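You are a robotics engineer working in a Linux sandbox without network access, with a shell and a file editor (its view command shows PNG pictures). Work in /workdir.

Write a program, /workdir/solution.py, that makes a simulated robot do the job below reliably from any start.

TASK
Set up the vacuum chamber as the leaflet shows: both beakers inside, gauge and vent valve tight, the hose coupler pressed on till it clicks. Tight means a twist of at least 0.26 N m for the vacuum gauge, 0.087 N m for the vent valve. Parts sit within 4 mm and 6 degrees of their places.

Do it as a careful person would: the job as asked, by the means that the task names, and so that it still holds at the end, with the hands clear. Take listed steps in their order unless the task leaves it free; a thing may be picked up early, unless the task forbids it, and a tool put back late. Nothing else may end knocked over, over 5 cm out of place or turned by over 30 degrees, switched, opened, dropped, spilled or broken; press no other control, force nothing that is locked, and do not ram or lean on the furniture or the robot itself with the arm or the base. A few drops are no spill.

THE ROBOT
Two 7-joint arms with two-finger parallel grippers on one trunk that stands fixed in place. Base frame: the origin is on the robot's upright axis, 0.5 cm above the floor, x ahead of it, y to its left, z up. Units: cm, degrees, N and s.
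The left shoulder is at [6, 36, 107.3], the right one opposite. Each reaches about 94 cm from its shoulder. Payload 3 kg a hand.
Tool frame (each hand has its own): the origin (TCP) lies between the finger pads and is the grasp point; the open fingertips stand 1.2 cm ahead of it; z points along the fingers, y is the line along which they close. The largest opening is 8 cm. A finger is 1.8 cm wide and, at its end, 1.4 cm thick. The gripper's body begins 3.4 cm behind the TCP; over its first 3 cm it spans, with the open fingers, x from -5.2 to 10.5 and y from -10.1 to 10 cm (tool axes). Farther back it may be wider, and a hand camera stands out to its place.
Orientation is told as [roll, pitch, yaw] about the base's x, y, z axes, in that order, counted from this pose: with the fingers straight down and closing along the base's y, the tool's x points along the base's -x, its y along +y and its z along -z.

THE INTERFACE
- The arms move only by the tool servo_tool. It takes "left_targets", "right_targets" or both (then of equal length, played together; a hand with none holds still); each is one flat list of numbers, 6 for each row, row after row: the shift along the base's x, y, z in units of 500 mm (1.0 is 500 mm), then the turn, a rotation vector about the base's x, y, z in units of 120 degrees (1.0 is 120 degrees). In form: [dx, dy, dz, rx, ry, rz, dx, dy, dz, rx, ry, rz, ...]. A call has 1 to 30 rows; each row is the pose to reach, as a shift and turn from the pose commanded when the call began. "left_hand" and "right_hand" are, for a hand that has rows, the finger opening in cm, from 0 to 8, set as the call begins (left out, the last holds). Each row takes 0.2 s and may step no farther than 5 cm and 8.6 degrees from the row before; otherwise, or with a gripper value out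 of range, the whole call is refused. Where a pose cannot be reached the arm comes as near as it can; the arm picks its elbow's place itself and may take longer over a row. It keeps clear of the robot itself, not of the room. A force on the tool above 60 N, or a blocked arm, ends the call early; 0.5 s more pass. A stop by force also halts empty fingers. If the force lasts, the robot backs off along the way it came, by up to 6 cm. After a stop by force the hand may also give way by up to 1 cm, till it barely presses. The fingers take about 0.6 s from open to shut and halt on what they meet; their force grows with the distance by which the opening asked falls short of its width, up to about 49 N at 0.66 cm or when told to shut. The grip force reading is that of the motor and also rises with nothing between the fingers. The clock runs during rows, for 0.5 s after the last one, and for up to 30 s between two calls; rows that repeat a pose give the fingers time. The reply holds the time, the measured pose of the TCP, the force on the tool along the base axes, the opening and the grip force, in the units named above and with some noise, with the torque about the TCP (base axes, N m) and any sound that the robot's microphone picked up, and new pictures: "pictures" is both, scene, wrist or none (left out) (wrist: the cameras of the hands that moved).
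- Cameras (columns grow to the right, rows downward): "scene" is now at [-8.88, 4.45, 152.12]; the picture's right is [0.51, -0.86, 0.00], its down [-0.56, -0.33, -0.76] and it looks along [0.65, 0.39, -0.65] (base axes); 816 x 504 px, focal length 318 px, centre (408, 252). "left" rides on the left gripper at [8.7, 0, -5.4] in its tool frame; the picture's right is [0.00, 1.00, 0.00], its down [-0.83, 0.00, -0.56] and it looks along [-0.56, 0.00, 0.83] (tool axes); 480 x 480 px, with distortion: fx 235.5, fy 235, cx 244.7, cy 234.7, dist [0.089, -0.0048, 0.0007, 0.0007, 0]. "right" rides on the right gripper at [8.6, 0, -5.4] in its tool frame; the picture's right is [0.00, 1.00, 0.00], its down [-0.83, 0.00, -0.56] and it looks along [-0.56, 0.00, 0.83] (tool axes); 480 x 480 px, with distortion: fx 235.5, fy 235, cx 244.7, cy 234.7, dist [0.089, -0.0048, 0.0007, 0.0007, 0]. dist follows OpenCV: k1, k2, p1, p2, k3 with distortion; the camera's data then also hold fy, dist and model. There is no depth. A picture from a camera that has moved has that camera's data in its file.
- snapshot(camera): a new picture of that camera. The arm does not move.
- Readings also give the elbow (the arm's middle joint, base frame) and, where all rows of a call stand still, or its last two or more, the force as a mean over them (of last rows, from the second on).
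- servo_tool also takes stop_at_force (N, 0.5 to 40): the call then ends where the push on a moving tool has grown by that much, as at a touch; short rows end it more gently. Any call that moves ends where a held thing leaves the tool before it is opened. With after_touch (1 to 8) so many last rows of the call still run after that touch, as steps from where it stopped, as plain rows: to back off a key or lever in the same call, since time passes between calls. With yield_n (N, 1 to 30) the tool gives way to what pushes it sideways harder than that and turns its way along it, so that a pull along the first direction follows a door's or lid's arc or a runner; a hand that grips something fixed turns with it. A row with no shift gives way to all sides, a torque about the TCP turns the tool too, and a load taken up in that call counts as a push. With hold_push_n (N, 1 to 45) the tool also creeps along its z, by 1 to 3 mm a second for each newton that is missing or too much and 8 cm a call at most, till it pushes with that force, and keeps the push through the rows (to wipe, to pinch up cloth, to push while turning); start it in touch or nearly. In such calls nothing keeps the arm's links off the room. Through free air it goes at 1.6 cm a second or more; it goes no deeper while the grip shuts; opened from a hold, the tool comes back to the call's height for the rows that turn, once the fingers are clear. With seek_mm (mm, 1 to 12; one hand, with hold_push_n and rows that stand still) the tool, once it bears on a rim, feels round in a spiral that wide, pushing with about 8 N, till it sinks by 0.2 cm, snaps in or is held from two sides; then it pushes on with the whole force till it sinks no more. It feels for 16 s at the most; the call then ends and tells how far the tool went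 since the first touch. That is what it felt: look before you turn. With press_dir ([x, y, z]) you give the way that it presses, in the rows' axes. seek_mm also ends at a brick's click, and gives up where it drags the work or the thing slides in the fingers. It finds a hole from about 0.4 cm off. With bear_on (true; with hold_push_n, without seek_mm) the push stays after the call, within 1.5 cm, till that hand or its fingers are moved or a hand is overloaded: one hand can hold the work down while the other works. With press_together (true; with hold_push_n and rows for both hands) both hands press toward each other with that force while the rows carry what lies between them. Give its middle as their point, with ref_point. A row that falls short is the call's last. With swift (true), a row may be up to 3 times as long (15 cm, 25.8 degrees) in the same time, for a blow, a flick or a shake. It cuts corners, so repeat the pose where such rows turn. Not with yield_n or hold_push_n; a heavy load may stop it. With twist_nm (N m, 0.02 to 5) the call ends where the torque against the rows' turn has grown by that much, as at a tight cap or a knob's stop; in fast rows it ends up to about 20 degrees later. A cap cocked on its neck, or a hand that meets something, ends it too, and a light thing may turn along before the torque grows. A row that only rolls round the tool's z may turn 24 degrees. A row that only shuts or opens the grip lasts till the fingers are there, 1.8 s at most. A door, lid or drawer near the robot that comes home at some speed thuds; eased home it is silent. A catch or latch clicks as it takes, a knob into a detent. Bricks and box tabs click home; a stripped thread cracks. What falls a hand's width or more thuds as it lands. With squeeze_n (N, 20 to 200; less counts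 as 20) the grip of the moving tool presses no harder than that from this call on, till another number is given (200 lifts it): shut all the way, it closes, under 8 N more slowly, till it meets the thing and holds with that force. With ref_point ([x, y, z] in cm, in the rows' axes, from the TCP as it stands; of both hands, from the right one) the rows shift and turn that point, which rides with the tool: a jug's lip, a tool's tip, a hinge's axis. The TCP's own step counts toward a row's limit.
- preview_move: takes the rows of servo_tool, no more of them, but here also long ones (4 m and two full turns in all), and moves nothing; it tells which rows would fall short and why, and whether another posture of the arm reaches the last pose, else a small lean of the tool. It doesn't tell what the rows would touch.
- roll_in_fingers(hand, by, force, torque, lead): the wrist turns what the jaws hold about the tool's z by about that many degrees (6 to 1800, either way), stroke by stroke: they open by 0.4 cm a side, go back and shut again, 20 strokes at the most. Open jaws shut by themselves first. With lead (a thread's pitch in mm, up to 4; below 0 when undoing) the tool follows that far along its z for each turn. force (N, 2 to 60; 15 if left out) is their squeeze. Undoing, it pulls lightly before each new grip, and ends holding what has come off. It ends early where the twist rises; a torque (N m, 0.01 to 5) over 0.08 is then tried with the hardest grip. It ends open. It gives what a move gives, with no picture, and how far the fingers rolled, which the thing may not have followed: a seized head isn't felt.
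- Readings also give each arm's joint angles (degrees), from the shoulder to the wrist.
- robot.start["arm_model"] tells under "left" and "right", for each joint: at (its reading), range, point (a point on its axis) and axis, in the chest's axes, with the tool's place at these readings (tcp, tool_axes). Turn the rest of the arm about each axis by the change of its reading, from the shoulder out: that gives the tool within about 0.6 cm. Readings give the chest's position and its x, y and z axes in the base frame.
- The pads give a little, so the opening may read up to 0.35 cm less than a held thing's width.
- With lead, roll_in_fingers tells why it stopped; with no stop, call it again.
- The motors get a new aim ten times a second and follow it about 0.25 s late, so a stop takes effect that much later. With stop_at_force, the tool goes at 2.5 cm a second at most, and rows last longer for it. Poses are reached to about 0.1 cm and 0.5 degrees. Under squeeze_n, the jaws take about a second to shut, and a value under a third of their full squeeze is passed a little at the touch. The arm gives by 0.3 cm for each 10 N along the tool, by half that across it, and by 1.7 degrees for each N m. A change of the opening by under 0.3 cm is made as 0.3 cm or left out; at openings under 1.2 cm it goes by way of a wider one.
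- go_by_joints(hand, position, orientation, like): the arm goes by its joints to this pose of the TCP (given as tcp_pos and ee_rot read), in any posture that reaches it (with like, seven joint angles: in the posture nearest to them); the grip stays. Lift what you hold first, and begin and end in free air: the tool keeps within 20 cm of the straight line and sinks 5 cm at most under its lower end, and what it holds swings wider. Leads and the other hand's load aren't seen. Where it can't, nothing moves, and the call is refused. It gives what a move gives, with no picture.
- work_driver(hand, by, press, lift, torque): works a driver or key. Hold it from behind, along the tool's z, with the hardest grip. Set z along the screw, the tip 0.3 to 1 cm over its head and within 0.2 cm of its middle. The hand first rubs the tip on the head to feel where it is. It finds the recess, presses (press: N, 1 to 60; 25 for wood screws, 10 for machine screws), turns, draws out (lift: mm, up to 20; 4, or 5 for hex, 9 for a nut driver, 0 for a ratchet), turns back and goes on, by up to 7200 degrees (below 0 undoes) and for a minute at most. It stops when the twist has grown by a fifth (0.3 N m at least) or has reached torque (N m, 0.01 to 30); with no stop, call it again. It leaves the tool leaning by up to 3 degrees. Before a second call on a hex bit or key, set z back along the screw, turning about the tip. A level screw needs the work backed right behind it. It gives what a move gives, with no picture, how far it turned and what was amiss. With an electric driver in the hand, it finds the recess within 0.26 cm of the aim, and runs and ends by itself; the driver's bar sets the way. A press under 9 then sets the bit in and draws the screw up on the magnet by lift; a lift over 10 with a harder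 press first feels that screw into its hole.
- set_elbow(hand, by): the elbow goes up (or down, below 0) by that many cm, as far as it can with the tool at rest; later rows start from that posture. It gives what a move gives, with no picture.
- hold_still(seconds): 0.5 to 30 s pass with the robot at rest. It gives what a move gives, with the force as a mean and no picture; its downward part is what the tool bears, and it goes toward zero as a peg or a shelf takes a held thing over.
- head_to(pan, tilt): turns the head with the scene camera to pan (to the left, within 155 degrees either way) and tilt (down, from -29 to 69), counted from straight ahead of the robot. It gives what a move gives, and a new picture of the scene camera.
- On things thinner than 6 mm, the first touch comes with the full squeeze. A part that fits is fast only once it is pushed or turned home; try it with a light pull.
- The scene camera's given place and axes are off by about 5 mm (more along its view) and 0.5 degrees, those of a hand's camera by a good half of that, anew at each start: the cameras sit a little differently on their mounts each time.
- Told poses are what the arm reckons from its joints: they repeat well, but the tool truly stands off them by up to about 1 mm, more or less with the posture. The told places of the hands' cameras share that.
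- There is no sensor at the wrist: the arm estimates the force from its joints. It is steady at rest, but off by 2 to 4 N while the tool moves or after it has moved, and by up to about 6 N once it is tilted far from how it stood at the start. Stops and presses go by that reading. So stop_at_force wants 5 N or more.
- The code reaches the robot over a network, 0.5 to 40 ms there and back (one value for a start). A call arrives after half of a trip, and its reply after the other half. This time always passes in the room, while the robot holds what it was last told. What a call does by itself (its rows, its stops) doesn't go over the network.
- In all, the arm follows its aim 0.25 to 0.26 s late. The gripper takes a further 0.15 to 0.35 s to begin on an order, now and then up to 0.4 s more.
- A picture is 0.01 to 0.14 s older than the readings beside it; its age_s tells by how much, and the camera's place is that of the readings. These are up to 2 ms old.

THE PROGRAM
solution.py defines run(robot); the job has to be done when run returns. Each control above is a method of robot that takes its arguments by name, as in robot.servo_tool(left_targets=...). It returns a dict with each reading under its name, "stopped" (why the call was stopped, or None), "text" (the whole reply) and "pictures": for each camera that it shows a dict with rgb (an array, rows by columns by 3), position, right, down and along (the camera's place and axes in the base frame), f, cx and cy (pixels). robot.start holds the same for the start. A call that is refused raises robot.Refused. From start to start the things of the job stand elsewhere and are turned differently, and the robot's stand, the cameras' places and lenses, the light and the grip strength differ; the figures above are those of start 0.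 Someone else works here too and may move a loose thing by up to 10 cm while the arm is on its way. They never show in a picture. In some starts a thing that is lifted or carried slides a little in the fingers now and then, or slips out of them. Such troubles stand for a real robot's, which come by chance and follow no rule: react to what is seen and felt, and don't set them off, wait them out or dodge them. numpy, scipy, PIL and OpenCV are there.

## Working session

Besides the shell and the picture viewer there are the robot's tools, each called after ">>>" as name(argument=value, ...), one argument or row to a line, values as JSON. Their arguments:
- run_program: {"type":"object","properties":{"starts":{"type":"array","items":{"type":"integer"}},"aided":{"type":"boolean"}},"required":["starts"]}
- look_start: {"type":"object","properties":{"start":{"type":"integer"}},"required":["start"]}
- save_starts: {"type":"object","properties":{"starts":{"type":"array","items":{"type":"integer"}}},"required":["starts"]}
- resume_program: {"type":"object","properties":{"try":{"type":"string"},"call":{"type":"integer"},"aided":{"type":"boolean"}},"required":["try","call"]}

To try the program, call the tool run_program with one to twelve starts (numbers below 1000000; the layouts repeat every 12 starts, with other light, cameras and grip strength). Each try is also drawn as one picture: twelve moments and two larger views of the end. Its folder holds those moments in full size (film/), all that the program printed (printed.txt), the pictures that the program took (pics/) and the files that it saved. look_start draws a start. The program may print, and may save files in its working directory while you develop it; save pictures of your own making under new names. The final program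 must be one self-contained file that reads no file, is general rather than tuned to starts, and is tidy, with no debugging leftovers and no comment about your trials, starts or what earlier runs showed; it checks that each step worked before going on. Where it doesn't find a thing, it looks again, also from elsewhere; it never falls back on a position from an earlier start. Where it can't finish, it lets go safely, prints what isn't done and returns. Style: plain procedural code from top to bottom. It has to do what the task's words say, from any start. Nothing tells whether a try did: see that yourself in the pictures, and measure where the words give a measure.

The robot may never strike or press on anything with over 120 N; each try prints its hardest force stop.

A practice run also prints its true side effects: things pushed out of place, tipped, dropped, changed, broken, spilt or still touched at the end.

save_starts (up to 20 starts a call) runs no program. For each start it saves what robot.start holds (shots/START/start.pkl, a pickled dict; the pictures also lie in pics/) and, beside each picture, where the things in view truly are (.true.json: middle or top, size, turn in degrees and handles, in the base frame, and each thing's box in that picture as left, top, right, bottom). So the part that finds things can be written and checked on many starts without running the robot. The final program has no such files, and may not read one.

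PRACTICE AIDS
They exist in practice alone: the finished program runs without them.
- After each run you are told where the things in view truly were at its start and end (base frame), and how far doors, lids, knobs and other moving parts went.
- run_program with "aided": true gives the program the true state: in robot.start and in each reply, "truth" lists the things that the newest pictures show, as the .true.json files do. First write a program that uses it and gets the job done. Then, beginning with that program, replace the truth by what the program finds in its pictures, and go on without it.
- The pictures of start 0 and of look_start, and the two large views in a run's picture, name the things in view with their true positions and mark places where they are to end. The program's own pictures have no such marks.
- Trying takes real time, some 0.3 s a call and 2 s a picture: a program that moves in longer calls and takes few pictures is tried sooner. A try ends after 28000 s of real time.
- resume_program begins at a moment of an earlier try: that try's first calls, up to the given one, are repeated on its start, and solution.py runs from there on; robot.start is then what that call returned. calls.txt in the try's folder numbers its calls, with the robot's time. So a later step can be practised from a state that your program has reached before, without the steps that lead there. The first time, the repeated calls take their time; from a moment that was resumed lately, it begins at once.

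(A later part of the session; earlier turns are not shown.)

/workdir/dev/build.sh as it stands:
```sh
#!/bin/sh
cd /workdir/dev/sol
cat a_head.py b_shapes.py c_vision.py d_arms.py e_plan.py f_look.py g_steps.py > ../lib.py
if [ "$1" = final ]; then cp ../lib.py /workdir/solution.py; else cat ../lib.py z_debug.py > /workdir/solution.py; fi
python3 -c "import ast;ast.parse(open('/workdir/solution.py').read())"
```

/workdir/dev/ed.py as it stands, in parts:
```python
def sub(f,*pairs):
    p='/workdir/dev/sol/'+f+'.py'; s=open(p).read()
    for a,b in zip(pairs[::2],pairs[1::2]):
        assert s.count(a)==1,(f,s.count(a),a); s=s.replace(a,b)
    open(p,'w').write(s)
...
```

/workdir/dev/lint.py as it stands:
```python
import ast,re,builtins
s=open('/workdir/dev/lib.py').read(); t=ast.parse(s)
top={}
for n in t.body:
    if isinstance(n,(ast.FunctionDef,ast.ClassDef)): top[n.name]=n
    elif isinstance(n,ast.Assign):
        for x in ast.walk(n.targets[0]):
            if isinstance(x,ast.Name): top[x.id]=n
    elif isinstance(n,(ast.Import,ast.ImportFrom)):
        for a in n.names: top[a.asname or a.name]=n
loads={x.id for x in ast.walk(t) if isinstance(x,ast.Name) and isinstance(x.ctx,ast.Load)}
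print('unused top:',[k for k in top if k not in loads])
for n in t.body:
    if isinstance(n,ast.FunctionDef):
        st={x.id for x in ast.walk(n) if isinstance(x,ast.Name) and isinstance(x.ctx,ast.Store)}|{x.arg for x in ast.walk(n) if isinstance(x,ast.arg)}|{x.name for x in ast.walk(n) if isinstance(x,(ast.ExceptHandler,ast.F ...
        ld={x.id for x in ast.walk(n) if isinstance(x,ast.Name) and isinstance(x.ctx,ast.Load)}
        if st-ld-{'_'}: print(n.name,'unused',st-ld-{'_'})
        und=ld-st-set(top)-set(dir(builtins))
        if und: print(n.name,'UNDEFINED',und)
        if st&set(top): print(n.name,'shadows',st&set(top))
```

```bash
cd /workdir/dev; cat sol/e_plan.py
```

```text
# ---------------------------------------------------------------- choosing grasps and places

# Where the fingers take a part: height on its axis, width, yaws against its x axis, distance of a wall from the axis.
UPRIGHT_GRIPS = {
    'pot': (9.0, 0.45, ALL_ROUND, 8.42),
    'carrier': (8.3, 1.8, ALL_ROUND, 0),
    'beaker': (7.2, 5.15, ALL_ROUND, 0),
    'gasket': (1.45, 1.5, ALL_ROUND, 8.55),
    'lid': (3.2, 2.4, (0, 180), 0),
    'gauge': (6.0, 2.2, (0, 180), 0),
    'valve': (4.4, 3.0, ALL_ROUND, 0),
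    'coupler': (3.4, 2.1, (70, 90, 110, 250, 270, 290), 0),
}
BEAKER_WALL = (7.4, 0.2, ALL_ROUND, 2.5)
# For a part on its side: height on its axis, width, yaws against that axis, whether it can be stood up from this grip.
LYING_GRIPS = {
    'beaker': [(6.6, 5.05, [0], True), (4.2, 4.65, [0], False), (1.5, 4.2, [0], False)],
    'gauge': [(4.8, 5.0, [0], True), (4.8, 5.0, [-54, -36, -18, 18, 36, 54], False), (1.4, 1.7, [0], False),
              (3.65, 7.3, [90], False)],
    'gauge on edge': [(5.2, 2.2, [0], True)],
    'valve': [(4.0, 3.0, [0], True), (2.4, 4.8, [90], False), (1.6, 1.5, [0], False)],
    'coupler': [(1.3, 2.1, [0], True)],
}
SQUEEZE = {'carrier': 40, 'beaker': 25, 'gasket': 40}


def nearer_hand(p):
    return min(HANDS, key=lambda hand: apart(p, SHOULDER[hand]))


def wrist_of(hand, p, R):
    """With the elbow up: the wrist's centre, its distance from the shoulder, its bend and its roll."""
    upper, fore, tool = 32.66, 39.28, R[:, 2]
    flange = p - 20.7 * tool
    forearm = heading(bearing(flange - SHOULDER[hand]))
    for _ in range(4):
        wrist = flange - 8.8 * unit(forearm - forearm @ tool * tool)
        stretch, out = length(wrist - SHOULDER[hand]), unit(wrist - SHOULDER[hand])
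        up = unit(Z - out[2] * out)
        cosine = (fore ** 2 + stretch ** 2 - upper ** 2) / (2 * fore * stretch)
        slope = np.arccos(np.clip(cosine, -1, 1)) + np.radians(12.1)
        forearm, under = np.cos(slope) * out - np.sin(slope) * up, -np.sin(slope) * out - np.cos(slope) * up
    return wrist, stretch, angle_between(forearm, tool), angle_between(tool - tool @ forearm * forearm, under)


def posture_cost(hand, p, R):
    """0 for an easy pose, more near the arm's limits, infinite beyond them."""
    _, stretch, bend, roll = wrist_of(hand, p, R)
    twist = abs(swing_and_yaw(hand, p, R)[1] - middle_yaw(hand, p))
    if stretch > 71.2 or bend < 12 or roll > 125 or twist > YAW_RANGE:
        return np.inf
    return max(stretch - 67, 0) / 3 + max(30 - bend, 0) / 10 + max(roll - 80, 0) / 30 + (twist / YAW_RANGE) ** 4


def clearance(hand, p, R, gap, points):
    """The least distance of the hand and the wrist from the points and the table."""
    low, high = hand_boxes(gap)
    wrist = wrist_of(hand, p, R)[0]
    local = (points[length(points - p) < 24] - p) @ R
    outside = length(np.maximum(np.maximum(low - local[:, None], local[:, None] - high), 0))
    above = (p + hand_corners(gap) @ R.T)[:, 2] - world['table']
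    fingertips = hand_corners(gap)[:, 2] > -1.1
    return min(outside.min(initial=9), length(points - wrist).min() - 7.5, wrist[2] - world['table'] - 8,
               above[~fingertips].min(), 9 if above.min() > -0.3 else 0)


def spot_cost(hand, p, R, gap, points):
    """How awkward it is to come down on a pose from above."""
    cost = max(posture_cost(hand, p, R), posture_cost(hand, at_height(p, max(p[2] + 8, points[:, 2].max() + 8)), R))
    if np.isinf(cost):
        return cost
    room = clearance(hand, p, R, gap, points)
    corners = p + hand_corners(gap) @ R.T
    beyond = max(corners[:, 0].max() - 92, 0) + max(corners[:, 1].max() - world['edge'][:, 1].max(), 0)
    return np.inf if room < 0.15 else cost + 0.8 / room + beyond / 2


def upright(part):
    return abs(part['R'][2, 2]) > (0.7 if part['kind'] in LYING_GRIPS else 0.3)


def on_pot(part):
    return part['kind'] != 'pot' and apart(middle(part), world['parts']['pot']['p']) < 9


def grasps(part):
    """The tool poses that take a part, as (p, R, width, lean, good for placing)."""
    scale, kind, axis, floor = world['scale'], part['kind'], part['R'][:, 2], body(part)[:, 2].min()
    spots, slant = [], LEVEL
    if upright(part):
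        tilts = [(lean, 0) for lean in ((0, -12, 12, -22, 22, -35, 35) if axis[2] > 0 else (20, 40, -52))]
        if 5 < angle_between(axis, Z) < 90:
            slant = rot(min(angle_between(axis, Z), 55) * unit(np.cross(Z, axis)))
        height, width, yaws, wall = BEAKER_WALL if kind == 'beaker' and on_pot(part) else UPRIGHT_GRIPS[kind]
        for yaw in bearing(part['R'][:, 0] @ slant) + np.array(yaws):
            across = wall * unit(np.cross(axis, slant @ heading(yaw)))
            spots += [(height * axis + side * across, yaw, width, True) for side in ((-1, 1) if wall else (0,))]
    else:
        tilts = [(lean, 0) for lean in (0, -20, 20, -35, -45, -52, -60)] + [(0, -18), (0, 18)]
        on_edge = kind == 'gauge' and abs(part['R'][2, 1]) < 0.5
        for height, width, yaws, good in LYING_GRIPS.get('gauge on edge' if on_edge else kind, []):
            spots += [(height * axis, bearing(axis) + yaw + flip, width, good) for yaw in yaws for flip in (0, 180)]
    for offset, yaw, width, good in spots:
        p = part['p'] + scale * offset
        for lean, roll in tilts:
            R = rot(roll * heading(yaw)) @ tool_axes(yaw, lean)
            lowest = floor + 0.25 + np.abs(R[2]) @ (0.9, width / 2 + 1.5, 1.2)
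            blind = kind in ('gauge', 'valve') and angle_between(slant @ R @ CAMERA, axis) < 40
            yield at_height(p, max(p[2], lowest)), slant @ R, scale * width, lean, good and not (blind or roll)


def picks(part, *left_out):
    """The ways to take a part, cheapest first. Those like one that has failed cost more."""
    points, top, found = obstacles(part['name'], *left_out), body(part)[:, 2].max(), []
    for p, R, width, lean, good in grasps(part):
        hover = p + max(top + 3 - p[2], 4) * unit(Z - R[2, 1] * R[:, 1])
        failed = sum(length(p - q) < 2.5 and length(rotvec(R @ Q.T)) < 20 for q, Q in world['failed'])
        extra = (abs(lean) / 15 if upright(part) else abs(lean) / 60 + 5 * abs(R[2, 1])) + (not good) + 1.5 * failed
        for hand in HANDS:
            openings = np.minimum([width + 2.2, width + 1.0], 8)
            cost, opening = min((spot_cost(hand, p, R, gap, points) + 1 / (gap - width), gap) for gap in openings)
            if np.isfinite(cost) and opening > width + 0.4:
                found.append(dict(hand=hand, grasp=(p, R), hover=(hover, R), width=width, opening=opening, good=good,
                                  cost=cost + extra))
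    return sorted(found, key=lambda pick: pick['cost'])


def in_reach(hand, poses):
    rows = []
    for start, end in zip([world['aim'][hand]] + poses, poses):
        rows += between(hand, start, end, 30, 60)
    try:
        return 'fall short' not in world['robot'].preview_move(**{hand + '_targets': rows_for(hand, rows[:30])})['text']
    except world['robot'].Refused:
        return False


def transfers(name, ways, goals):
    """The cheapest plans to bring a part, taken in one of these ways, to one of the goals (p, R, cost)."""
    part, points, plans = world['parts'][name], obstacles(name), []
    for pick in ways:
        hold, options = relative(pose_of(part), pick['grasp']), []
        bound = plans[11]['total'] if len(plans) > 11 else np.inf
        for p, R, extra in goals:
            release = compose((p, R), hold)
            total = pick['cost'] + extra + length(rotvec(R @ part['R'].T)) / 360
            if total < bound and release[1][2, 2] < -0.55:
                total += spot_cost(pick['hand'], *release, pick['width'] + 1.0, points)
                if total < bound:
                    bound, options = total, [dict(pick, name=name, goal=(p, R), release=release, total=total)]
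        plans = sorted(plans + options, key=lambda plan: plan['total'])
    return plans[:12]


def first_in_reach(plans):
    """The first plan that the arm can follow from where it is."""
    for plan in plans:
        hand, grasp = plan['hand'], plan['grasp']
        use(hand)
        load = plan['name'], relative(grasp, pose_of(world['parts'][plan['name']]))
        onward = [] if plan['name'] == 'pot' else route(hand, grasp, plan['release'], load)
        approach = route(hand, world['aim'][hand], plan['hover'])[-1]
        if in_reach(hand, [approach, grasp, *onward[:-1:4], *onward[-1:], plan['release']]):
            return plan
    return None


def footprint(part):
    points = body(part)
    return apart(points, points.mean(0)).max()


def table_spots(part, spacing, *left_out):
    """Places on the table, with the room that the part would have there, and a tree of what is in the way."""
    others = cKDTree(obstacles(part['name'], *left_out)[:, :2])
    x, y = np.meshgrid(np.arange(50, 88 - footprint(part), spacing), np.arange(-60, 66, spacing))
    places = np.stack([x.ravel(), y.ravel(), np.full(x.size, world['table'])], 1)
    room = np.minimum(others.query(places[:, :2])[0], [inside_table(p) - 1 for p in places]) - footprint(part)
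    return places[room > 1], room[room > 1], others


def resting_goals(part, rest, hand, next_hands, away_from=None):
    """Free places on the table where one hand can rest the part and one of the next hands can easily take it."""
    places, room, _ = table_spots(part, 2.0)
    reach = np.min([apart(places, SHOULDER[other]) for other in next_hands], 0)
    costs = 6 / np.minimum(room, 12) + np.maximum(reach - 66, 0) / 4 + apart(places, part['p']) / 60
    costs += np.maximum(apart(places, SHOULDER[hand]) - 76, 0)
    if away_from is not None:
        costs += np.maximum(26 - apart(places, away_from), 0)
    goals, points = [], obstacles(part['name'])
    for _ in range(min(4, len(places))):
        i = np.argmin(costs)
        for yaw in ALL_ROUND[::2]:
            trial = dict(part, p=0 * Z, R=rot(yaw * Z) @ rest[0])
            trial['p'] = at_height(places[i] - middle(trial), world['table'] + rest[1] * world['scale'])
            again = [spot_cost(other, p, R, width + 2, points) for p, R, width, lean, good in grasps(trial)
                     for other in next_hands if lean == -45 and good and R[:, 2] @ trial['R'][:, 2] < 0]
            kink = abs(wrap(bearing(trial['R'][:, 1]) - world['barb'])) / 30 * (part['kind'] == 'coupler')
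            tried = any(length(middle(trial) - middle(old)) < 5 and angle_between(trial['R'] @ Z, old['R'] @ Z) < 20
                        for old in world['awkward'] if old['name'] == part['name'])
            goals.append((trial['p'], trial['R'], costs[i] + 2 * min(again, default=0) + kink + 10 * tried))
        costs[apart(places, places[i]) < 8] += 10
    return [goal for goal in goals if np.isfinite(goal[2])]


def pot_cost(places, hands=HANDS):
    """How awkward places are for these arms, which have to reach the pot from above."""
    left, right = (apart(places, SHOULDER[hand]) for hand in HANDS)
    return np.maximum(left - 73, 0) + ('right' in hands) * np.maximum(right - 75, 0) / 3


def pot_goals(*left_out, freeing=None):
    """The best places to which the pot could be slid in a straight line, were the named parts not there.

    They are easier to reach than where it stands or, with `freeing`, let the fingers get at that part.
    """
    parts, pot, stack = world['parts'], world['parts']['pot'], ['pot'] + world['installed']
    places, room, others = table_spots(pot, 2.0 if freeing else 1.0, *stack, *left_out)
    costs = pot_cost(places) + 3 / np.minimum(room - 1, 5) + apart(places, pot['p']) / (5 if freeing else 20)
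    least = min(others.query(pot['p'][:2])[0], footprint(pot) + 0.8)
    for share in np.linspace(0.15, 0.9, 12):
        costs[others.query((pot['p'] + share * (places - pot['p']))[:, :2])[0] < least] = np.inf
    costs[apart(places, pot['p']) > 22 if freeing else pot_cost(places) > pot_cost(pot['p']) - 1] = np.inf
    if freeing:
        ways = [(way['hand'], *way['grasp'], way['opening']) for way in picks(parts[freeing], *stack, *left_out)]
        points = np.concatenate([body(parts[name]) for name in stack])[::3] - at_height(pot['p'], world['table'])
        for i in np.flatnonzero(np.isfinite(costs)):
            free = sum(clearance(*way, points + places[i]) > 1 for way in ways[::len(ways) // 12 + 1])
            costs[i] += 6 / free if free else np.inf
    return [(at_height(places[i], pot['p'][2]), pot['R'], costs[i]) for i in np.argsort(costs)[:12]
            if np.isfinite(costs[i])]
```

```bash
cd /workdir/dev; cat sol/a_head.py sol/d_arms.py sol/f_look.py
```

```text
"""Sets up the vacuum chamber in the leaflet's order: carrier, beakers, gasket, lid, gauge, valve, coupler.

Parts are found in the hand cameras' pictures by their colours and measured by fitting their outlines.
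Lengths are in cm, angles in degrees; a pose is a position p and a rotation matrix R in the base frame.
"""
import cv2
import numpy as np
from scipy.spatial import cKDTree
from scipy.spatial.transform import Rotation

X, Y, Z = np.eye(3)
LEVEL = np.eye(3)
ALL_ROUND = np.arange(0, 360, 15)
HANDS = ('left', 'right')
SIDE = {'left': 1, 'right': -1}

# What is known of the robot and the room; run() fills it.
world = {}


class Setback(Exception):
    """An attempt went wrong; the step can be tried again."""


class Unfinished(Exception):
    """A step of the job could not be done."""


# ---------------------------------------------------------------- geometry

def rot(vector):
    return Rotation.from_rotvec(vector, degrees=True).as_matrix()


def rotvec(R):
    return Rotation.from_matrix(R).as_rotvec(degrees=True)


def length(vectors):
    return np.linalg.norm(vectors, axis=-1)


def unit(vector):
    return vector / max(length(vector), 1e-9)


def heading(angle):
    return np.array([np.cos(np.radians(angle)), np.sin(np.radians(angle)), 0.0])


def bearing(vector):
    return np.degrees(np.arctan2(vector[1], vector[0]))


def wrap(angle, period=360.0):
    return (angle + period / 2) % period - period / 2


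def angle_between(a, b):
    return np.degrees(np.arccos(np.clip(unit(a) @ unit(b), -1, 1)))


def apart(a, b):
    """Distance as seen from above."""
    return length((a - b)[..., :2])


def at_height(p, z):
    return np.array([p[0], p[1], z])


def compose(a, b):
    """Pose b, given in the frame of pose a, in the frame that a is given in."""
    return a[0] + a[1] @ b[0], a[1] @ b[1]


def relative(a, b):
    """Pose b in the frame of pose a."""
    return (b[0] - a[0]) @ a[1], a[1].T @ b[1]


def circle(centre, radius, count, frame=LEVEL):
    angles = (np.arange(count) + 0.5) * 2 * np.pi / count
    return np.asarray(centre, float) + radius * np.stack([np.cos(angles), np.sin(angles)], 1) @ frame[:, :2].T


# ---------------------------------------------------------------- moving the arms

DOWN = np.diag([-1.0, 1.0, -1.0])
SHOULDER = {hand: np.array([6, 36 * SIDE[hand], 107.3]) for hand in HANDS}
CAMERA, CAMERA_AXIS = np.array([8.7, 0, -5.4]), np.array([-0.56, 0, 0.83])
YAW_RANGE = 152


def tool_axes(yaw, lean=0.0):
    """The camera looks toward `yaw`; the fingers lean the same way by `lean` and close level."""
    return rot(lean * heading(yaw - 90)) @ rot(yaw * Z) @ DOWN


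def middle_yaw(hand, p):
    """The yaw at which the last joint is in the middle of its range."""
    return bearing(p - SHOULDER[hand]) - 45 * SIDE[hand]


def swing_and_yaw(hand, p, R):
    swing = angle_between(R[:, 2], -Z) * heading(bearing(R[:, 2]) - 90)
    centre = middle_yaw(hand, p)
    return swing, centre + wrap(bearing(-(rot(-swing) @ R)[:, 0]) - centre)


def between(hand, start, end, step=4.5, turn=7.5):
    """The poses of a straight move that turns the way the last joint allows."""
    (swing0, yaw0), (swing1, yaw1) = swing_and_yaw(hand, *start), swing_and_yaw(hand, *end)
    way, swing, yaw = end[0] - start[0], swing1 - swing0, yaw1 - yaw0
    count = int(max(length(way) / step, (length(swing) + abs(yaw)) / turn)) + 1
    shares = np.arange(1, count + 1) / count
    return [(start[0] + t * way, rot(swing0 + t * swing) @ tool_axes(yaw0 + t * yaw)) for t in shares]


def reading(hand, name):
    return np.array(world['reply'][f'{hand}_{name}'], float)


def measured(hand):
    turn = Rotation.from_euler('xyz', reading(hand, 'ee_rot'), degrees=True)
    return reading(hand, 'tcp_pos'), turn.as_matrix() @ DOWN


def rows_for(hand, poses):
    """The rows for servo_tool; their turn runs on smoothly past half a circle."""
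    (p0, R0), rows, turn = world['aim'][hand], [], 0 * Z
    for p, R in poses:
        short = rotvec(R @ R0.T)
        turn = min(short, short - 360 * unit(short), key=lambda vector, last=turn: length(vector - last))
        rows += [*(p - p0) / 50, *turn / 120]
    return [float(value) for value in rows]


def play(hand, poses, opening=None, **options):
    """One call of servo_tool. Tells whether a touch or twist that was asked for ended it."""
    start = world['aim'][hand]
    if opening is not None:
        options[hand + '_hand'] = float(opening)
    try:
        reply = world['reply'] = world['robot'].servo_tool(**{hand + '_targets': rows_for(hand, poses)}, **options)
    except world['robot'].Refused as refusal:
        raise Setback(f'a move was refused ({refusal})') from refusal
    stopped, (p, R) = reply['stopped'] or '', measured(hand)
    fell_short = 'out of reach' in reply['text']
    if 'lies on the row' in stopped:
        way = unit(poses[-1][0] - start[0])
        world['aim'][hand] = start[0] + (p - start[0]) @ way * way, poses[-1][1]
    else:
        world['aim'][hand] = (p, R) if stopped or fell_short else poses[-1]
    if world['load']:
        name, hold = world['load']
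        world['parts'][name]['p'], world['parts'][name]['R'] = compose((p, R), hold)
        world['clicked'] |= name == 'coupler' and any(sound in reply['text'] for sound in ('snap', 'click'))
        if 'left the tool' in stopped or reading(hand, 'finger_gap') < world['width'] - 1:
            world['load'] = None
            raise Setback(f'the {name} slipped out of the fingers')
    if stopped and 'asked' not in stopped:
        raise Setback(stopped)
    if fell_short and not stopped and (length(p - poses[-1][0]) > 1.5 or length(rotvec(R @ poses[-1][1].T)) > 5):
        raise Setback('a pose was out of reach')
    return bool(stopped)


def move(hand, p, R=None, step=4.5, turn=7.5, **options):
    poses = between(hand, world['aim'][hand], (p, world['aim'][hand][1] if R is None else R), step, turn)
    count = min(30, int(150 / turn))
    return any(play(hand, poses[i:i + count], **options) for i in range(0, len(poses), count))


def shift(hand, by, **options):
    return move(hand, world['aim'][hand][0] + by, **options)


def stay(hand, rows=2, **options):
    play(hand, [world['aim'][hand]] * rows, **options)


def correct(hand, p, R, **options):
    """Shifts the aim so that the tool, sagging as it does now, comes to a nearby pose."""
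    (aim_p, aim_R), (now_p, now_R) = world['aim'][hand], measured(hand)
    return move(hand, aim_p + p - now_p, R @ now_R.T @ aim_R, **options)


def picture(hand):
    stay(hand, pictures='wrist')
    return make_view(world['reply']['pictures'][hand], hand, *measured(hand), float(reading(hand, 'finger_gap')))


def hand_boxes(gap):
    """Fingers, palm, camera and wrist as boxes in the tool frame: their low and high corners."""
    sections = (0.9, 1.45, -1, 1.2), (1.1, 2.0, -2.2, -1), (1.2, 2.6, -3.4, -2.2)
    fingers = [[(-width, side * gap / 2, back), (width, side * (gap / 2 + thickness), front)]
               for side in (-1, 1) for width, thickness, back, front in sections]
    boxes = np.array(fingers + [[(-3, -10.2, -10), (3, 10.2, -3.4)], [(0, -2.6, -9), (10.5, 2.6, -3.6)],
                                [(-5.2, -5.2, -24), (5.2, 5.2, -5)]])
    return boxes.min(1), boxes.max(1)


def hand_corners(gap=8.0):
    low, high = hand_boxes(gap)
    return np.concatenate([np.where([i & 1, i & 2, i & 4], high, low) for i in range(8)])


def obstacles(*left_out):
    """Points of everything on the table but the named parts."""
    points = [body(part) for name, part in world['parts'].items() if name not in left_out]
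    hose = [] if 'coupler' in left_out else world['hose']
    return np.vstack([np.empty((0, 3)), *points, *hose, *world['blocked']])


def clear_height(p, R, load, berth=np.inf):
    """How high the tool has to be for the hand and its load to clear what is within `berth` of them.

    Loose parts get a wider berth, since someone may have moved them.
    """
    points, held = np.vstack([hand_corners(), circle(-15 * Z, 6, 8)]), (load or ())[:1]
    if load:
        name, hold = load
        points = np.vstack([points, body(dict(world['parts'][name], p=hold[0], R=hold[1]))[::3]])
    points, ground = points @ R.T, world['table'] + (0.5 if load else 12)
    for left_out, wider in (((), 0), (('pot', 'holder', 'coupler', *world['installed']), 8)):
        others = obstacles(*held, *left_out)[::2]
        beyond = np.maximum(apart(p + points[:, None], others) - berth - wider, 0)
        ground = np.maximum(ground, (others[:, 2] - 2 * beyond).max(1, initial=0))
    return (ground + 3 - points[:, 2]).max()


def route(hand, start, end, load=None):
    """The corners of a way from over `start` to over `end`. load: a part's name and its pose in the tool's frame.

    The empty hand passes over everything. A load is raised only as far as the things along its way ask.
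    """
    poses = [start] + between(hand, start, end, 3.5 if load else 100, 15)
    heights = [max(clear_height(p, R, load, 4 if load else np.inf), min(start[0][2], end[0][2])) for p, R in poses]
    if not load:
        poses, heights = [start, end], [max(heights)] * 2
    return [(at_height(p, max(height, start[0][2] - apart(p, start[0]), end[0][2] - apart(p, end[0]))), R)
            for (p, R), height in zip(poses, heights)]


def travel(hand, p, R, opening=None):
    corners = route(hand, world['aim'][hand], (p, R), world['load'])
    poses = between(hand, world['aim'][hand], corners[0], 2.5) + corners[:1]
    for start, end in zip(corners, corners[1:]):
        poses += between(hand, start, end, 3.5 if world['load'] else 4.5)
    for i in range(0, len(poses), 20):
        play(hand, poses[i:i + 20], opening)
    if corners[-1][0][2] - p[2] > 0.05 and move(hand, p, R, step=1.0, stop_at_force=15):
        raise Setback('the hand met something on its way down')


def twisted(hand):
    return np.abs(reading(hand, 'joint angles')[[2, 4]]).max() > 50


def park(hand):
    """Takes the hand to its side of the robot, with the arm in its plain posture."""
    p = SHOULDER[hand] + (34, 12 * SIDE[hand], 4)
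    if apart(world['aim'][hand][0], p) < 1:
        return
    travel(hand, p, tool_axes(0))
    if twisted(hand):
        plain = [-19 * SIDE[hand], -25, 0, 143, 0, 60, -19 * SIDE[hand]]
        try:
            world['reply'] = world['robot'].go_by_joints(hand=hand, position=list(p), orientation=[0, 0, 0], like=plain)
        except world['robot'].Refused:
            return
        world['aim'][hand] = measured(hand)


def use(hand):
    """Gives the table to one hand."""
    park(HANDS[1 - HANDS.index(hand)])
    world['hand'] = hand
    if abs(reading(hand, 'joint angles')[2]) > 70:
        park(hand)


# ---------------------------------------------------------------- looking

LARGE = ('gasket', 'carrier', 'pot', 'holder', 'lid')
BEAKERS = ('first beaker', 'second beaker')
SMALL = (*BEAKERS, 'coupler', 'gauge', 'valve')
FOUND = 0.45
# For the left hand, mirrored for the right: x, y from the middle of its half, distance, yaw, lean.
SURVEY = ((70, 26, 42, 20, -18), (72, 0, 34, 0, 15), (66, -4, 30, 75, -5), (70, 4, 42, 0, -18),
          (66, -4, 30, -85, -5), (68, -2, 32, -160, -30), (70, -18, 42, -20, -18))


def look_along(hand, target, distance, yaw, lean):
    """A picture with the target in its middle; from nearer the shoulder where the arm needs that."""
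    R = tool_axes(yaw, lean)
    p = target - R @ (CAMERA + distance * CAMERA_AXIS)
    return look_from(hand, p, R)


def look_from(hand, p, R):
    p = at_height(p, max(p[2], clear_height(p, R, world['load'])))
    nearer = p - np.arange(50)[:, None] * heading(bearing(p - SHOULDER[hand]))
    p = next((q for q in nearer if wrist_of(hand, q, R)[1] <= 70), nearer[-1])
    travel(hand, p, R, None if world['load'] else 8)
    return picture(hand)


def survey(aside=0.0):
    """Pictures of the whole table from both hands."""
    views = []
    for hand in HANDS:
        use(hand)
        for x, y, distance, yaw, lean in SURVEY:
            target = np.array([x + aside / 2, 7 + SIDE[hand] * (25 + y + aside), world['table']])
            views.append(look_along(hand, target, distance, SIDE[hand] * yaw, lean))
    return views


def rests_of(name):
    """How the named part can sit at present."""
    if name in world['installed']:
        return [(LEVEL, (world['parts'][name]['p'][2] - world['table']) / world['scale'])]
    return SHAPES[name.split()[-1]]['rests'] + [ON_HOLDER] * (name == 'coupler')


def explore():
    """Finds all parts and the table, and calibrates the hand cameras on them."""
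    parts, views = world['parts'], []
    for aside in (0, 7, -7):
        views += survey(aside)
        for hand in HANDS:
            world['grey'][hand] = np.median([finger_grey(view) for view in views if view['hand'] == hand], (0, 1))
        for names, slack in ((LARGE[:2], ANY_HEIGHT), (LARGE[2:], NEAR_SUPPORT), (SMALL, NEAR_SUPPORT)):
            for name in names:
                found = parts.get(name) or find(name, views, TABLE_AREA, rests_of(name), slack)
                parts.update({name: found} if found else {})
            if parts:
                fit(list(parts.values()), views, ANY_HEIGHT, calibrate=True)
                world['table'] = np.median([parts[name]['p'][2] for name in LARGE if name in parts] or world['table'])
        for name in list(parts):
            parts[name] = find(name, views, TABLE_AREA, rests_of(name))
            if not parts[name] or parts[name]['match'] < FOUND:
                del parts[name]
        missing = [name for name in LARGE + SMALL if name not in parts]
        if not missing:
            map_table(views)
            trace_hose(views)
            peg_top = parts['coupler']['p'] + 1.6 * Z
            world.update(barb=bearing(parts['coupler']['R'][:, 1]), blocked=[peg_top])
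            return
    raise Unfinished('not found: ' + ', '.join(missing))


def look_at(hand, part, higher=0.0):
    """Two pictures of a part from above. What the hand holds stays level and is kept to one side."""
    p = at_height(middle(part), body(part)[:, 2].max() + 9 + footprint(part) + higher)
    if world['load']:
        R = world['aim'][hand][1]
        return [look_from(hand, p + beside(hand, p, R) + step * X, R) for step in (-4, 4)]
    use(hand)
    out, now = bearing(p - SHOULDER[hand]), swing_and_yaw(hand, *world['aim'][hand])[1]
    turn = 55 if apart(p, SHOULDER[hand]) < 82 else 30
    yaws = sorted((out - turn, out + turn), key=lambda yaw: abs(yaw - now))
    return [look_from(hand, p, tool_axes(yaw, -higher)) for yaw in yaws]


def beside(hand, p, R):
    """The step to the side that takes the held part out of the camera's view of what is under it."""
    side = R[:, 1] if R[:, 1] @ (SHOULDER[hand] - p) > 0 else -R[:, 1]
    return (2 + 1.1 * footprint(world['parts'][world['load'][0]])) * unit(at_height(side, 0))


def refit(name, views, slack=ON_SUPPORT):
    """Measures a part that should be about where it was. Tells whether it is."""
    trial = best_fit(world['parts'][name], views, slack)
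    if trial['match'] > FOUND:
        world['parts'][name] = trial
    return trial['match'] > FOUND


def around(p, radius):
    return np.array([p[:2] - radius, p[:2] + radius])


def find_perched(name, views, area):
    """Seeks a fallen part on top of others, leaning on them, and in the pot, where its colours show badly."""
    parts, kind = world['parts'], world['parts'][name]['kind']
    lid_top = (parts['lid']['p'][2] - world['table']) / world['scale'] + LID_TOP
    raised = [(R, height + rise) for R, height in rests_of(name) for rise in (0.7, 2.3, POT_RIM + 0.3, lid_top)]
    trials = [find(name, views, area, raised + SHAPES[kind].get('leaning', []), ANY_POSE)]
    pot_views = best_views(views, parts['pot']['p'])
    for p, R in SHAPES[kind].get('in_pot', []):
        trial = dict(parts[name], p=parts['pot']['p'] + p, R=R)
        trial = best_fit(trial, pot_views, NEAR_SUPPORT if upright(trial) else ANY_POSE)
        trials += [trial] * all(apart(trial['p'], twin['p']) > 3 for twin in twins_of(name))
    return max(filter(None, trials), key=lambda trial: trial['match'], default=None)


def search(name, views, area, least=FOUND + 0.05):
    """Seeks a part in the pictures. Tells whether it was found. What is installed moves with the pot."""
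    parts, stack = world['parts'], ['pot'] + world['installed']
    found = find(name, views, area, rests_of(name))
    if name not in stack and not (found and found['match'] > 0.8):
        perched = find_perched(name, views, area)
        if perched and perched['match'] > max(found['match'] if found else 0, least) + 0.08:
            found = perched
    if not found or found['match'] < least:
        return False
    moved = at_height(found['p'] - parts[name]['p'], 0)
    for other in stack if name in stack else []:
        parts[other]['p'] = parts[other]['p'] + moved
    parts[name] = found
    return True


def locate(name, hand=None):
    """Measures a part from close by; where it has gone, seeks it nearby and then all over the table."""
    parts = world['parts']
    hand = hand or nearer_hand(parts[name]['p'])
    for _ in range(4):
        views = look_at(hand, parts[name])
        if refit(name, views, ANY_POSE if on_pot(parts[name]) else ON_SUPPORT):
            if parts[name]['match'] < 0.75 and not on_pot(parts[name]):
                search(name, views, around(middle(parts[name]), 9), parts[name]['match'] + 0.06)
            return views
        near = around(middle(parts[name]), 20)
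        if not (search(name, views, near) or search(name, views + look_at(hand, parts[name], 16), near)):
            if world['load']:
                raise Setback(f'the {name} is not where it was')
            if not (search(name, survey(), TABLE_AREA) or search(name, survey(7), TABLE_AREA, FOUND)):
                break
        if not world['load'] and apart(parts[name]['p'], SHOULDER[hand]) > 85:
            hand = nearer_hand(parts[name]['p'])
    raise Unfinished(f'the {name} was not found')


def check_neighbours(name, views):
    """Notices loose parts beside the named one that no longer stand where they did."""
    parts = world['parts']
    covered = world['installed'] + ['pot'] * ('gasket' in world['installed'])
    for other in sorted(set(parts) - {name, *covered}):
        centre = middle(parts[other])
        if apart(centre, middle(parts[name])) < 16 + footprint(parts[other]) and len(best_views(views, centre)) > 1:
            if best_fit(parts[other], views, ON_SUPPORT)['match'] < FOUND:
                search(other, views, around(centre, 13), FOUND + 0.15)


def measure_load(view):
    """Finds whether the part has slid or tipped in the fingers. The larger a change, the clearer it has to show."""
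    name, tool = world['load'][0], (view['p'], view['R'])
    part, best, best_merit = world['parts'][name], None, -1
    guesses = [(0, 0 * Z, FIRM, 0)] + [(0, swing * Z, SWUNG, 0.01) for swing in (-3, 0, 3) if name == 'gasket']
    guesses += [(drop, 0 * Z, SLID, 0.03) for drop in (0, 0.5, 1, 1.6)]
    guesses += [(drop, pitch * Y, TIPPED, 0.1) for drop in (0, 0.6, 1.3) for pitch in (0, -8, 8, -20, 20)]
    for drop, turned, slack, doubt in guesses:
        if best_merit < 0.9 - doubt:
            turn = rot(tool[1] @ turned)
            trial = dict(part, p=tool[0] + turn @ (part['p'] - tool[0]) - drop * Z, R=turn @ part['R'])
            fit([trial], [view], slack, (12, 8, 5, 3, 2) if doubt else (4, 3, 2), tool)
            p, R = relative(tool, compose(pose_of(trial), relative(pose_of(part), tool)))
            merit = trial['match'] - doubt - 0.08 * length(p) - 0.004 * length(rotvec(R))
            if merit > best_merit:
                best, best_merit = trial, merit
    if best['match'] < 0.3:
        raise Setback(f'the {name} does not sit in the fingers as it should')
    world['parts'][name], view['held'][name] = best, dict(best)
    world['load'] = name, relative(tool, pose_of(best))
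```

```bash
cd /workdir/dev; cp -r sol sol_bak35; cat t19.py; cat ed.py; cat tq.py; cat sol/z_debug.py | head -110
```

```text
from dbg import *
v=get('034:8406',40,True); parts=world['parts']; print(world['installed'],parts['pot']['p'],world['edge'][:,0].max())
for n in list(parts):
    if n not in('pot','second beaker'): del parts[n]
parts['pot']['p']=at_height(np.array([60,-10]),parts['pot']['p'][2]); world['hose']=[]
kind=sys.argv[1]; R0,h=SHAPES[kind]['rests'][int(sys.argv[2])]
for d in range(80,96,2):
    row=''
    for a in range(0,360,15):
        t=dict(name='second beaker',kind=kind,p=0*Z,R=rot((a-15)*Z)@R0); t['p']=at_height(SHOULDER['left']+d*heading(-15)-middle(t),world['table']+h)
        parts['second beaker']=t; row+='%2d'%min(9,len(picks(t)))
    print(d,row)
def sub(f,*pairs):
    p='/workdir/dev/sol/'+f+'.py'; s=open(p).read()
    for a,b in zip(pairs[::2],pairs[1::2]):
        assert s.count(a)==1,(f,s.count(a),a); s=s.replace(a,b)
    open(p,'w').write(s)
def func(f,name,text):
    import re
    p='/workdir/dev/sol/'+f+'.py'; s=open(p).read()
    m=re.search(r'^def %s\(.*?(?=^\n\n|\Z)'%name,s,re.S|re.M); assert m,name
    end=m.end()+(2 if not text.strip() else 0)
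    open(p,'w').write(s[:m.start()]+(text.strip('\n')+'\n' if text.strip() else '')+s[end:])
import glob,re,sys,numpy as np
rows=[]
for d in sorted(glob.glob('../runs/0*_start*')):
    if not int(sys.argv[1])<=int(d[8:11]): continue
    try: L=open(d+'/log.txt').read().split('\n'); T=open(d+'/trace.txt').read().split('\n')
    except: continue
    tr={}
    for l in T:
        m=re.match(r'(\d+) .*? n(\d+) .*r(\[.*?\]) F(\[.*?\]) T(\[.*?\])',l)
        if m: tr[int(m.group(1))]=(int(m.group(2)),eval(m.group(3))[2],eval(m.group(4))[2],eval(m.group(5))[2])
    out={}; name=None
    for l in L:
        m=re.search(r'screw_in (gauge|valve)',l)
        if m: name=m.group(1); out.setdefault(name,dict(y=[],tw=[],n=0,false=0))
        if not name: continue
        o=out[name]
        m=re.search(r'lid c.*?\] y(-?\d+)',l)
        if m: o['y'].append(int(m.group(1)))
        if 'twist_tight -> False' in l: o['false']+=1
        if 'twist_tight -> True' in l:
            c=int(l.split()[0]); tw=[]
            while tr[c-1][0]==2 and abs(tr[c-1][1]-tr[c-2][1])>.25: tw.insert(0,tr[c-1][3]-tr[c][3]); c-=2
            o['tw']=tw
        m=re.search(r'turn_fitting -> True by -?\d+ to (\d+)',l)
        if m: o['n']=int(m.group(1))
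        if 'screw_in ->' in l: name=None
    if len(out)==2 and all(o['tw'] for o in out.values()): rows.append((max(out['gauge']['tw']),d[8:11]+d[17:].rjust(5),out))
rows.sort(key=lambda r:r[0])
for _,k,out in rows[:int(sys.argv[2])]+rows[-4:]: print(k,' | '.join('%s %d lid %d f%d %s'%(n[0],o['n'],o['y'][-1]-o['y'][0],o['false'],np.round(o['tw'],2)) for n,o in out.items()))
for n in ('gauge','valve'):
    print(n,len(rows),'turn',np.percentile([r[2][n]['n'] for r in rows],[0,5,50,95,100]),'lid',np.percentile([r[2][n]['y'][-1]-r[2][n]['y'][0] for r in rows],[0,5,50,95,100]),'tw',np.percentile([max(r[2][n]['tw']) for r in rows],[0,5,50,95,100]).round(2),'false',np.mean([r[2][n]['false'] for r in rows]))


# ======== development only
import pickle, traceback, sys, time as _time
np.set_printoptions(precision=2, suppress=True, linewidth=200)
_D = dict(views=[], calls=0, truth={}, depth=0, snaps=[])
_NAMES={'vacuum pot':'pot','cup carrier':'carrier','silicone beaker':'beaker','rim gasket':'gasket','chamber lid':'lid','vacuum gauge':'gauge','vent valve':'valve','hose coupler':'coupler','fittings holder':'holder'}
_CEN={'pot':5.25,'carrier':4.5,'beaker':4,'gasket':.8,'lid':3,'gauge':3.65,'valve':2.4,'coupler':2,'holder':1.8}
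_LOG=[]
_LIMIT=2200
class _TimeUp(Exception): pass
def _log(*a):
    with open('log.txt','a') as f: f.write('%4d %5.0f '%(_D['calls'],world['reply']['time'])+' '*_D['depth']+' '.join(str(x) for x in a)+'\n')
def _err(name):
    part=world['parts'][name]; c=part['p']+part['R']@(_CEN[part['kind']]*Z+(.6*Y if part['kind']=='coupler' else 0))
    ts=_D['truth'].get(part['kind'])
    s='%s c%s y%d t%.1f m%d'%(name,c,bearing(part['R'][:,0]),angle_between(part['R'][:,2],Z),100*part.get('match',0))
    if ts:
        t=min(ts,key=lambda t:length(t['centre']-c)); s+=' | err %s y%s t%s'%(c-t['centre'],t['yaw'],t['tilt'])
    return s
class _Robot:
    def __init__(s,r): s.r=r; s.start=r.start; s.Refused=r.Refused
    def __getattr__(s,n):
        def f(**k):
            if world['reply']['time']-s.start['time']>_LIMIT or _time.time()-_D['t0']>_LIMIT*2.4: raise _TimeUp()
            r=getattr(s.r,n)(**k); _D['calls']+=n!='preview_move'
            new={}
            for t in r.get('truth') or []:
                if t['name'] in _NAMES: new.setdefault(_NAMES[t['name']],[]).append(t)
            _D['truth'].update(new)
            if n=='preview_move':
                if 'fall short' in r['text']: _log('PREVIEW',r['text'][:130])
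            else:
                h=k.get('hand') or ('left' if 'left_targets' in k else 'right')
                if n!='servo_tool': _log(n,world['reply'][h+'_joint angles'],'->',r[h+'_joint angles'])
                with open('trace.txt','a') as f: f.write('%d %.1f (%d) %s n%d %s p%s r%s F%s T%s g%s %s J%s\n'%(_D['calls'],r['time'],_time.time()-_D['t0'],h[0],len(k.get(h+'_targets',[]))//6,{a:(round(b,2) if isinstance(b,float) else b) for a,b in k.items() if 'targets' not in a} or '',r[h+'_tcp_pos'],r[h+'_ee_rot'],r[h+'_ft_force'],r[h+'_ft_torque'],r[h+'_finger_gap'],(r['stopped'] or '')[:18],[int(j) for j in r[h+'_joint angles']]))
                extra=[l[:110] for l in r['text'].split('\n') if l.startswith('heard') or 'out of reach' in l]
                if r['stopped'] or extra: _log('!',(r['stopped'] or '')[:70],extra or '',r[h+'_tcp_pos'],'F',r[h+'_ft_force'],'Tz',r[h+'_ft_torque'][2])
            return r
        return f
def _wrap(n,after=None,before=None):
    g=globals(); f=g[n]
    def w(*a,**k):
        if before: _log(n,before(*a,**k))
        _D['depth']+=1
        try: r=f(*a,**k)
        except (Setback,Unfinished) as e:
            _log(n,'RAISED',e); raise
        finally: _D['depth']-=1
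        if after: _log(n,'->',after(r,*a,**k))
        return r
    g[n]=w
def _plan(p):
    if not p: return None
    f=lambda q:'%s yaw %d lean %d'%(q[0],swing_and_yaw(p['hand'],*q)[1],angle_between(q[1][:,2],-Z))
    return '%s %s w%.1f o%.1f %s => %s cost %.1f/%.1f'%(p['hand'],p['name'],p['width'],p['opening'],f(p['grasp']),f(p['release']),p['cost'],p['total'])
def _keep(v,hand):
    d={k:x for k,x in v.items() if k not in('image','free','rgb','contrast','held')}; d['png']=cv2.imencode('.png',v['rgb'],[cv2.IMWRITE_PNG_COMPRESSION,3])[1]; d['call']=_D['calls']; d['truth']=world['reply'].get('truth')
    d['world']=pickle.dumps({k:x for k,x in world.items() if k not in('robot','reply')}); _D['views'].append(d); v['index']=len(_D['views'])-1
    return v
_picture=picture
def picture(hand): return _keep(_picture(hand),hand)
_wrap('explore',lambda r:'T %.2f scale %.3f '%(world['table'],world['scale'])+''.join('\n      '+_err(n) for n in world['parts']))
_wrap('first_in_reach',lambda r,plans:'%s of %d'%(_plan(r),len(plans)))
_wrap('refit',lambda r,n,views,*a:'%s v%s %s'%(r,[v.get('index') for v in views],_err(n)))
_wrap('search',lambda r,n,*a,**k:'%s %s'%(r,_err(n)))
_wrap('measure_load',lambda r,v:'v%s hold %s %s '%(v['index'],world['load'][1][0],rotvec(world['load'][1][1]))+_err(world['load'][0]))
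_wrap('take',lambda r,p,v:'gap %s hold %s %s'%(reading(p['hand'],'finger_gap'),world['load'][1][0],rotvec(world['load'][1][1])))
_wrap('touch_down',lambda r,h,p,*a:'%.2f off %s F %s '%(r,(world['parts'][world['load'][0]]['p']-p)[:2],reading(h,'ft_force')))
_wrap('insert',lambda r,h,p,*a:'%s off %s '%(r,world['parts'][world['load'][0]]['p']-p)+_err(world['load'][0]))
_wrap('twist_tight',lambda r,h,t:r)
_wrap('turn_fitting',lambda r,h,n,p,yaw,*a:'%s by %d to %d'%(r[1],yaw-r[0],world['turned'][n]+yaw-r[0]))
_wrap('seated',lambda r,n:'%s %s'%(r,[world['parts'][n]['p']-s for s in free_seats(n)]))
_wrap('press_home',lambda r,h:world['clicked'])
for _n in ('place_part','screw_in','slide_pot','put_aside','pot_near','make_room','push_pot'): _wrap(_n,lambda r,*a,**k:r,lambda *a,**k:a[0] if a else '')
_wrap('recover',None,lambda:world['load'] and world['load'][0])
_carry=carry
def carry(plan,base=None):
    if '_SETS' in globals() and 'rng' not in _D:
        _D['rng']=np.random.default_rng(int(world['table']*1e4)); _D['drops']=list(_SETS[_D['rng'].integers(len(_SETS))])
    if base and plan['name'] in _D.get('drops',[]):
        _D['drops'].remove(plan['name']); h=plan['hand']; shift(h,2*Z,step=.5); rng=_D['rng']; q,R=plan['release']
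        off=rng.uniform(1.5,4+footprint(world['parts'][plan['name']]))*heading(bearing(world['aim'][h][0]-q)+rng.uniform(-60,60)); q=q+off
        travel(h,at_height(q,clear_height(q,R,world['load'],4)+2),R)
        n=world['load'][0]; world['load']=None; stay(h,6,opening=min(8,plan['width']+2))
        world['parts'][n]['p'][2]-=body(world['parts'][n])[:,2].min()-world['table']; _log('PRACTICE DROP',n,off)
        raise Setback('practice drop '+n)
    return _carry(plan,base)
_run=run
def run(robot):
    t0=_time.process_time(); _D['t0']=_time.time()
    if robot.start['time']>1 and '_STATE' in globals():
        import base64,zlib
        saved=pickle.loads(zlib.decompress(base64.b64decode(_STATE))); 
        globals().update(explore=lambda:world.update({k:v for k,v in saved.items() if k not in('aim','load')}))
    try: _run(_Robot(robot))
    except Exception: _log(traceback.format_exc()); print(traceback.format_exc()[-200:])
    [pickle.dump(_D['views'][i:i+60],open('views%d.pkl'%(i//60),'wb')) for i in range(0,len(_D['views']),60)]
    print('cpu %.0f s, real %.0f s, %d pictures'%(_time.process_time()-t0,_time.time()-_D['t0'],len(_D['views'])))
```

```bash
cd /workdir/dev; python3 - <<'E'
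from ed import *
sub('e_plan',"""        tilts = [(lean, 0) for lean in (0, -20, 20, -35, -45, -52, -60)] + [(0, -18), (0, 18)]
""","""        tilts = [(lean, 0) for lean in (0, -20, 20, -35, -45, -52, -60)]
        tilts += [(lean, roll) for lean in (0, -30) for roll in (-26, -15, 15, 26)]
""")
E
./build.sh; python3 lint.py; python3 smoke.py; time python3 t19.py beaker 1; ./lg 033 8406 2>/dev/null | tail -5; ls ../runs/033_start8406; cat ../runs/033_start8406/printed.txt
```

```text
unused top: ['run']
Trying again: the fingers did not close on the pot
Trying again: the fingers did not close on the pot
ok ['gasket', 'carrier', 'pot', 'holder', 'lid', 'first beaker', 'second beaker', 'coupler', 'gauge', 'valve'] []
['carrier'] [76.02  7.11 74.03] 101.73
80  9 9 9 9 9 9 9 9 9 9 9 9 9 9 9 9 9 9 9 9 9 9 9 9
82  9 9 9 9 9 9 9 9 7 7 5 9 9 9 9 9 9 9 9 9 6 7 6 9
84  9 9 9 9 9 9 6 9 3 4 3 9 9 9 9 9 9 9 6 9 4 4 3 9
86  7 7 9 7 3 4 6 4 1 1 1 6 7 8 9 8 3 4 6 4 1 1 1 5
88  2 3 4 1 0 0 0 0 0 0 0 1 3 2 5 1 0 0 0 0 0 0 0 2
90  1 0 0 0 0 0 0 0 0 0 0 0 1 0 0 0 0 0 0 0 0 0 0 0
92  0 0 0 0 0 0 0 0 0 0 0 0 0 0 0 0 0 0 0 0 0 0 0 0
94  0 0 0 0 0 0 0 0 0 0 0 0 0 0 0 0 0 0 0 0 0 0 0 0
calls.txt
film
film.png
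pics
printed.txt
solution.py
Trying again: the first beaker slipped out of the fingers
Trying again: there is no way to take the second beaker
Trying again: there is no way to take the second beaker
Trying again: there is no way to take the second beaker
Trying again: there is no way to take the second beaker
Trying again: there is no way to take the second beaker
Trying again: there is no way to take the second beaker
Trying again: there is no way to take the second beaker
Trying again: there is no way to take the second beaker
Trying again: there is no way to take the second beaker
Trying again: there is no way to take the second beaker
Trying again: there is no way to take the second beaker
Trying again: there is no way to take the second beaker
Trying again: there is no way to take the second beaker
Trying again: there is no way to take the second beaker
Stopped: there is no way to take the second beaker. Not done: second beaker, gasket, lid, gauge, valve, coupler
real	0m25.573s
user	0m25.699s
sys	0m0.064s
```

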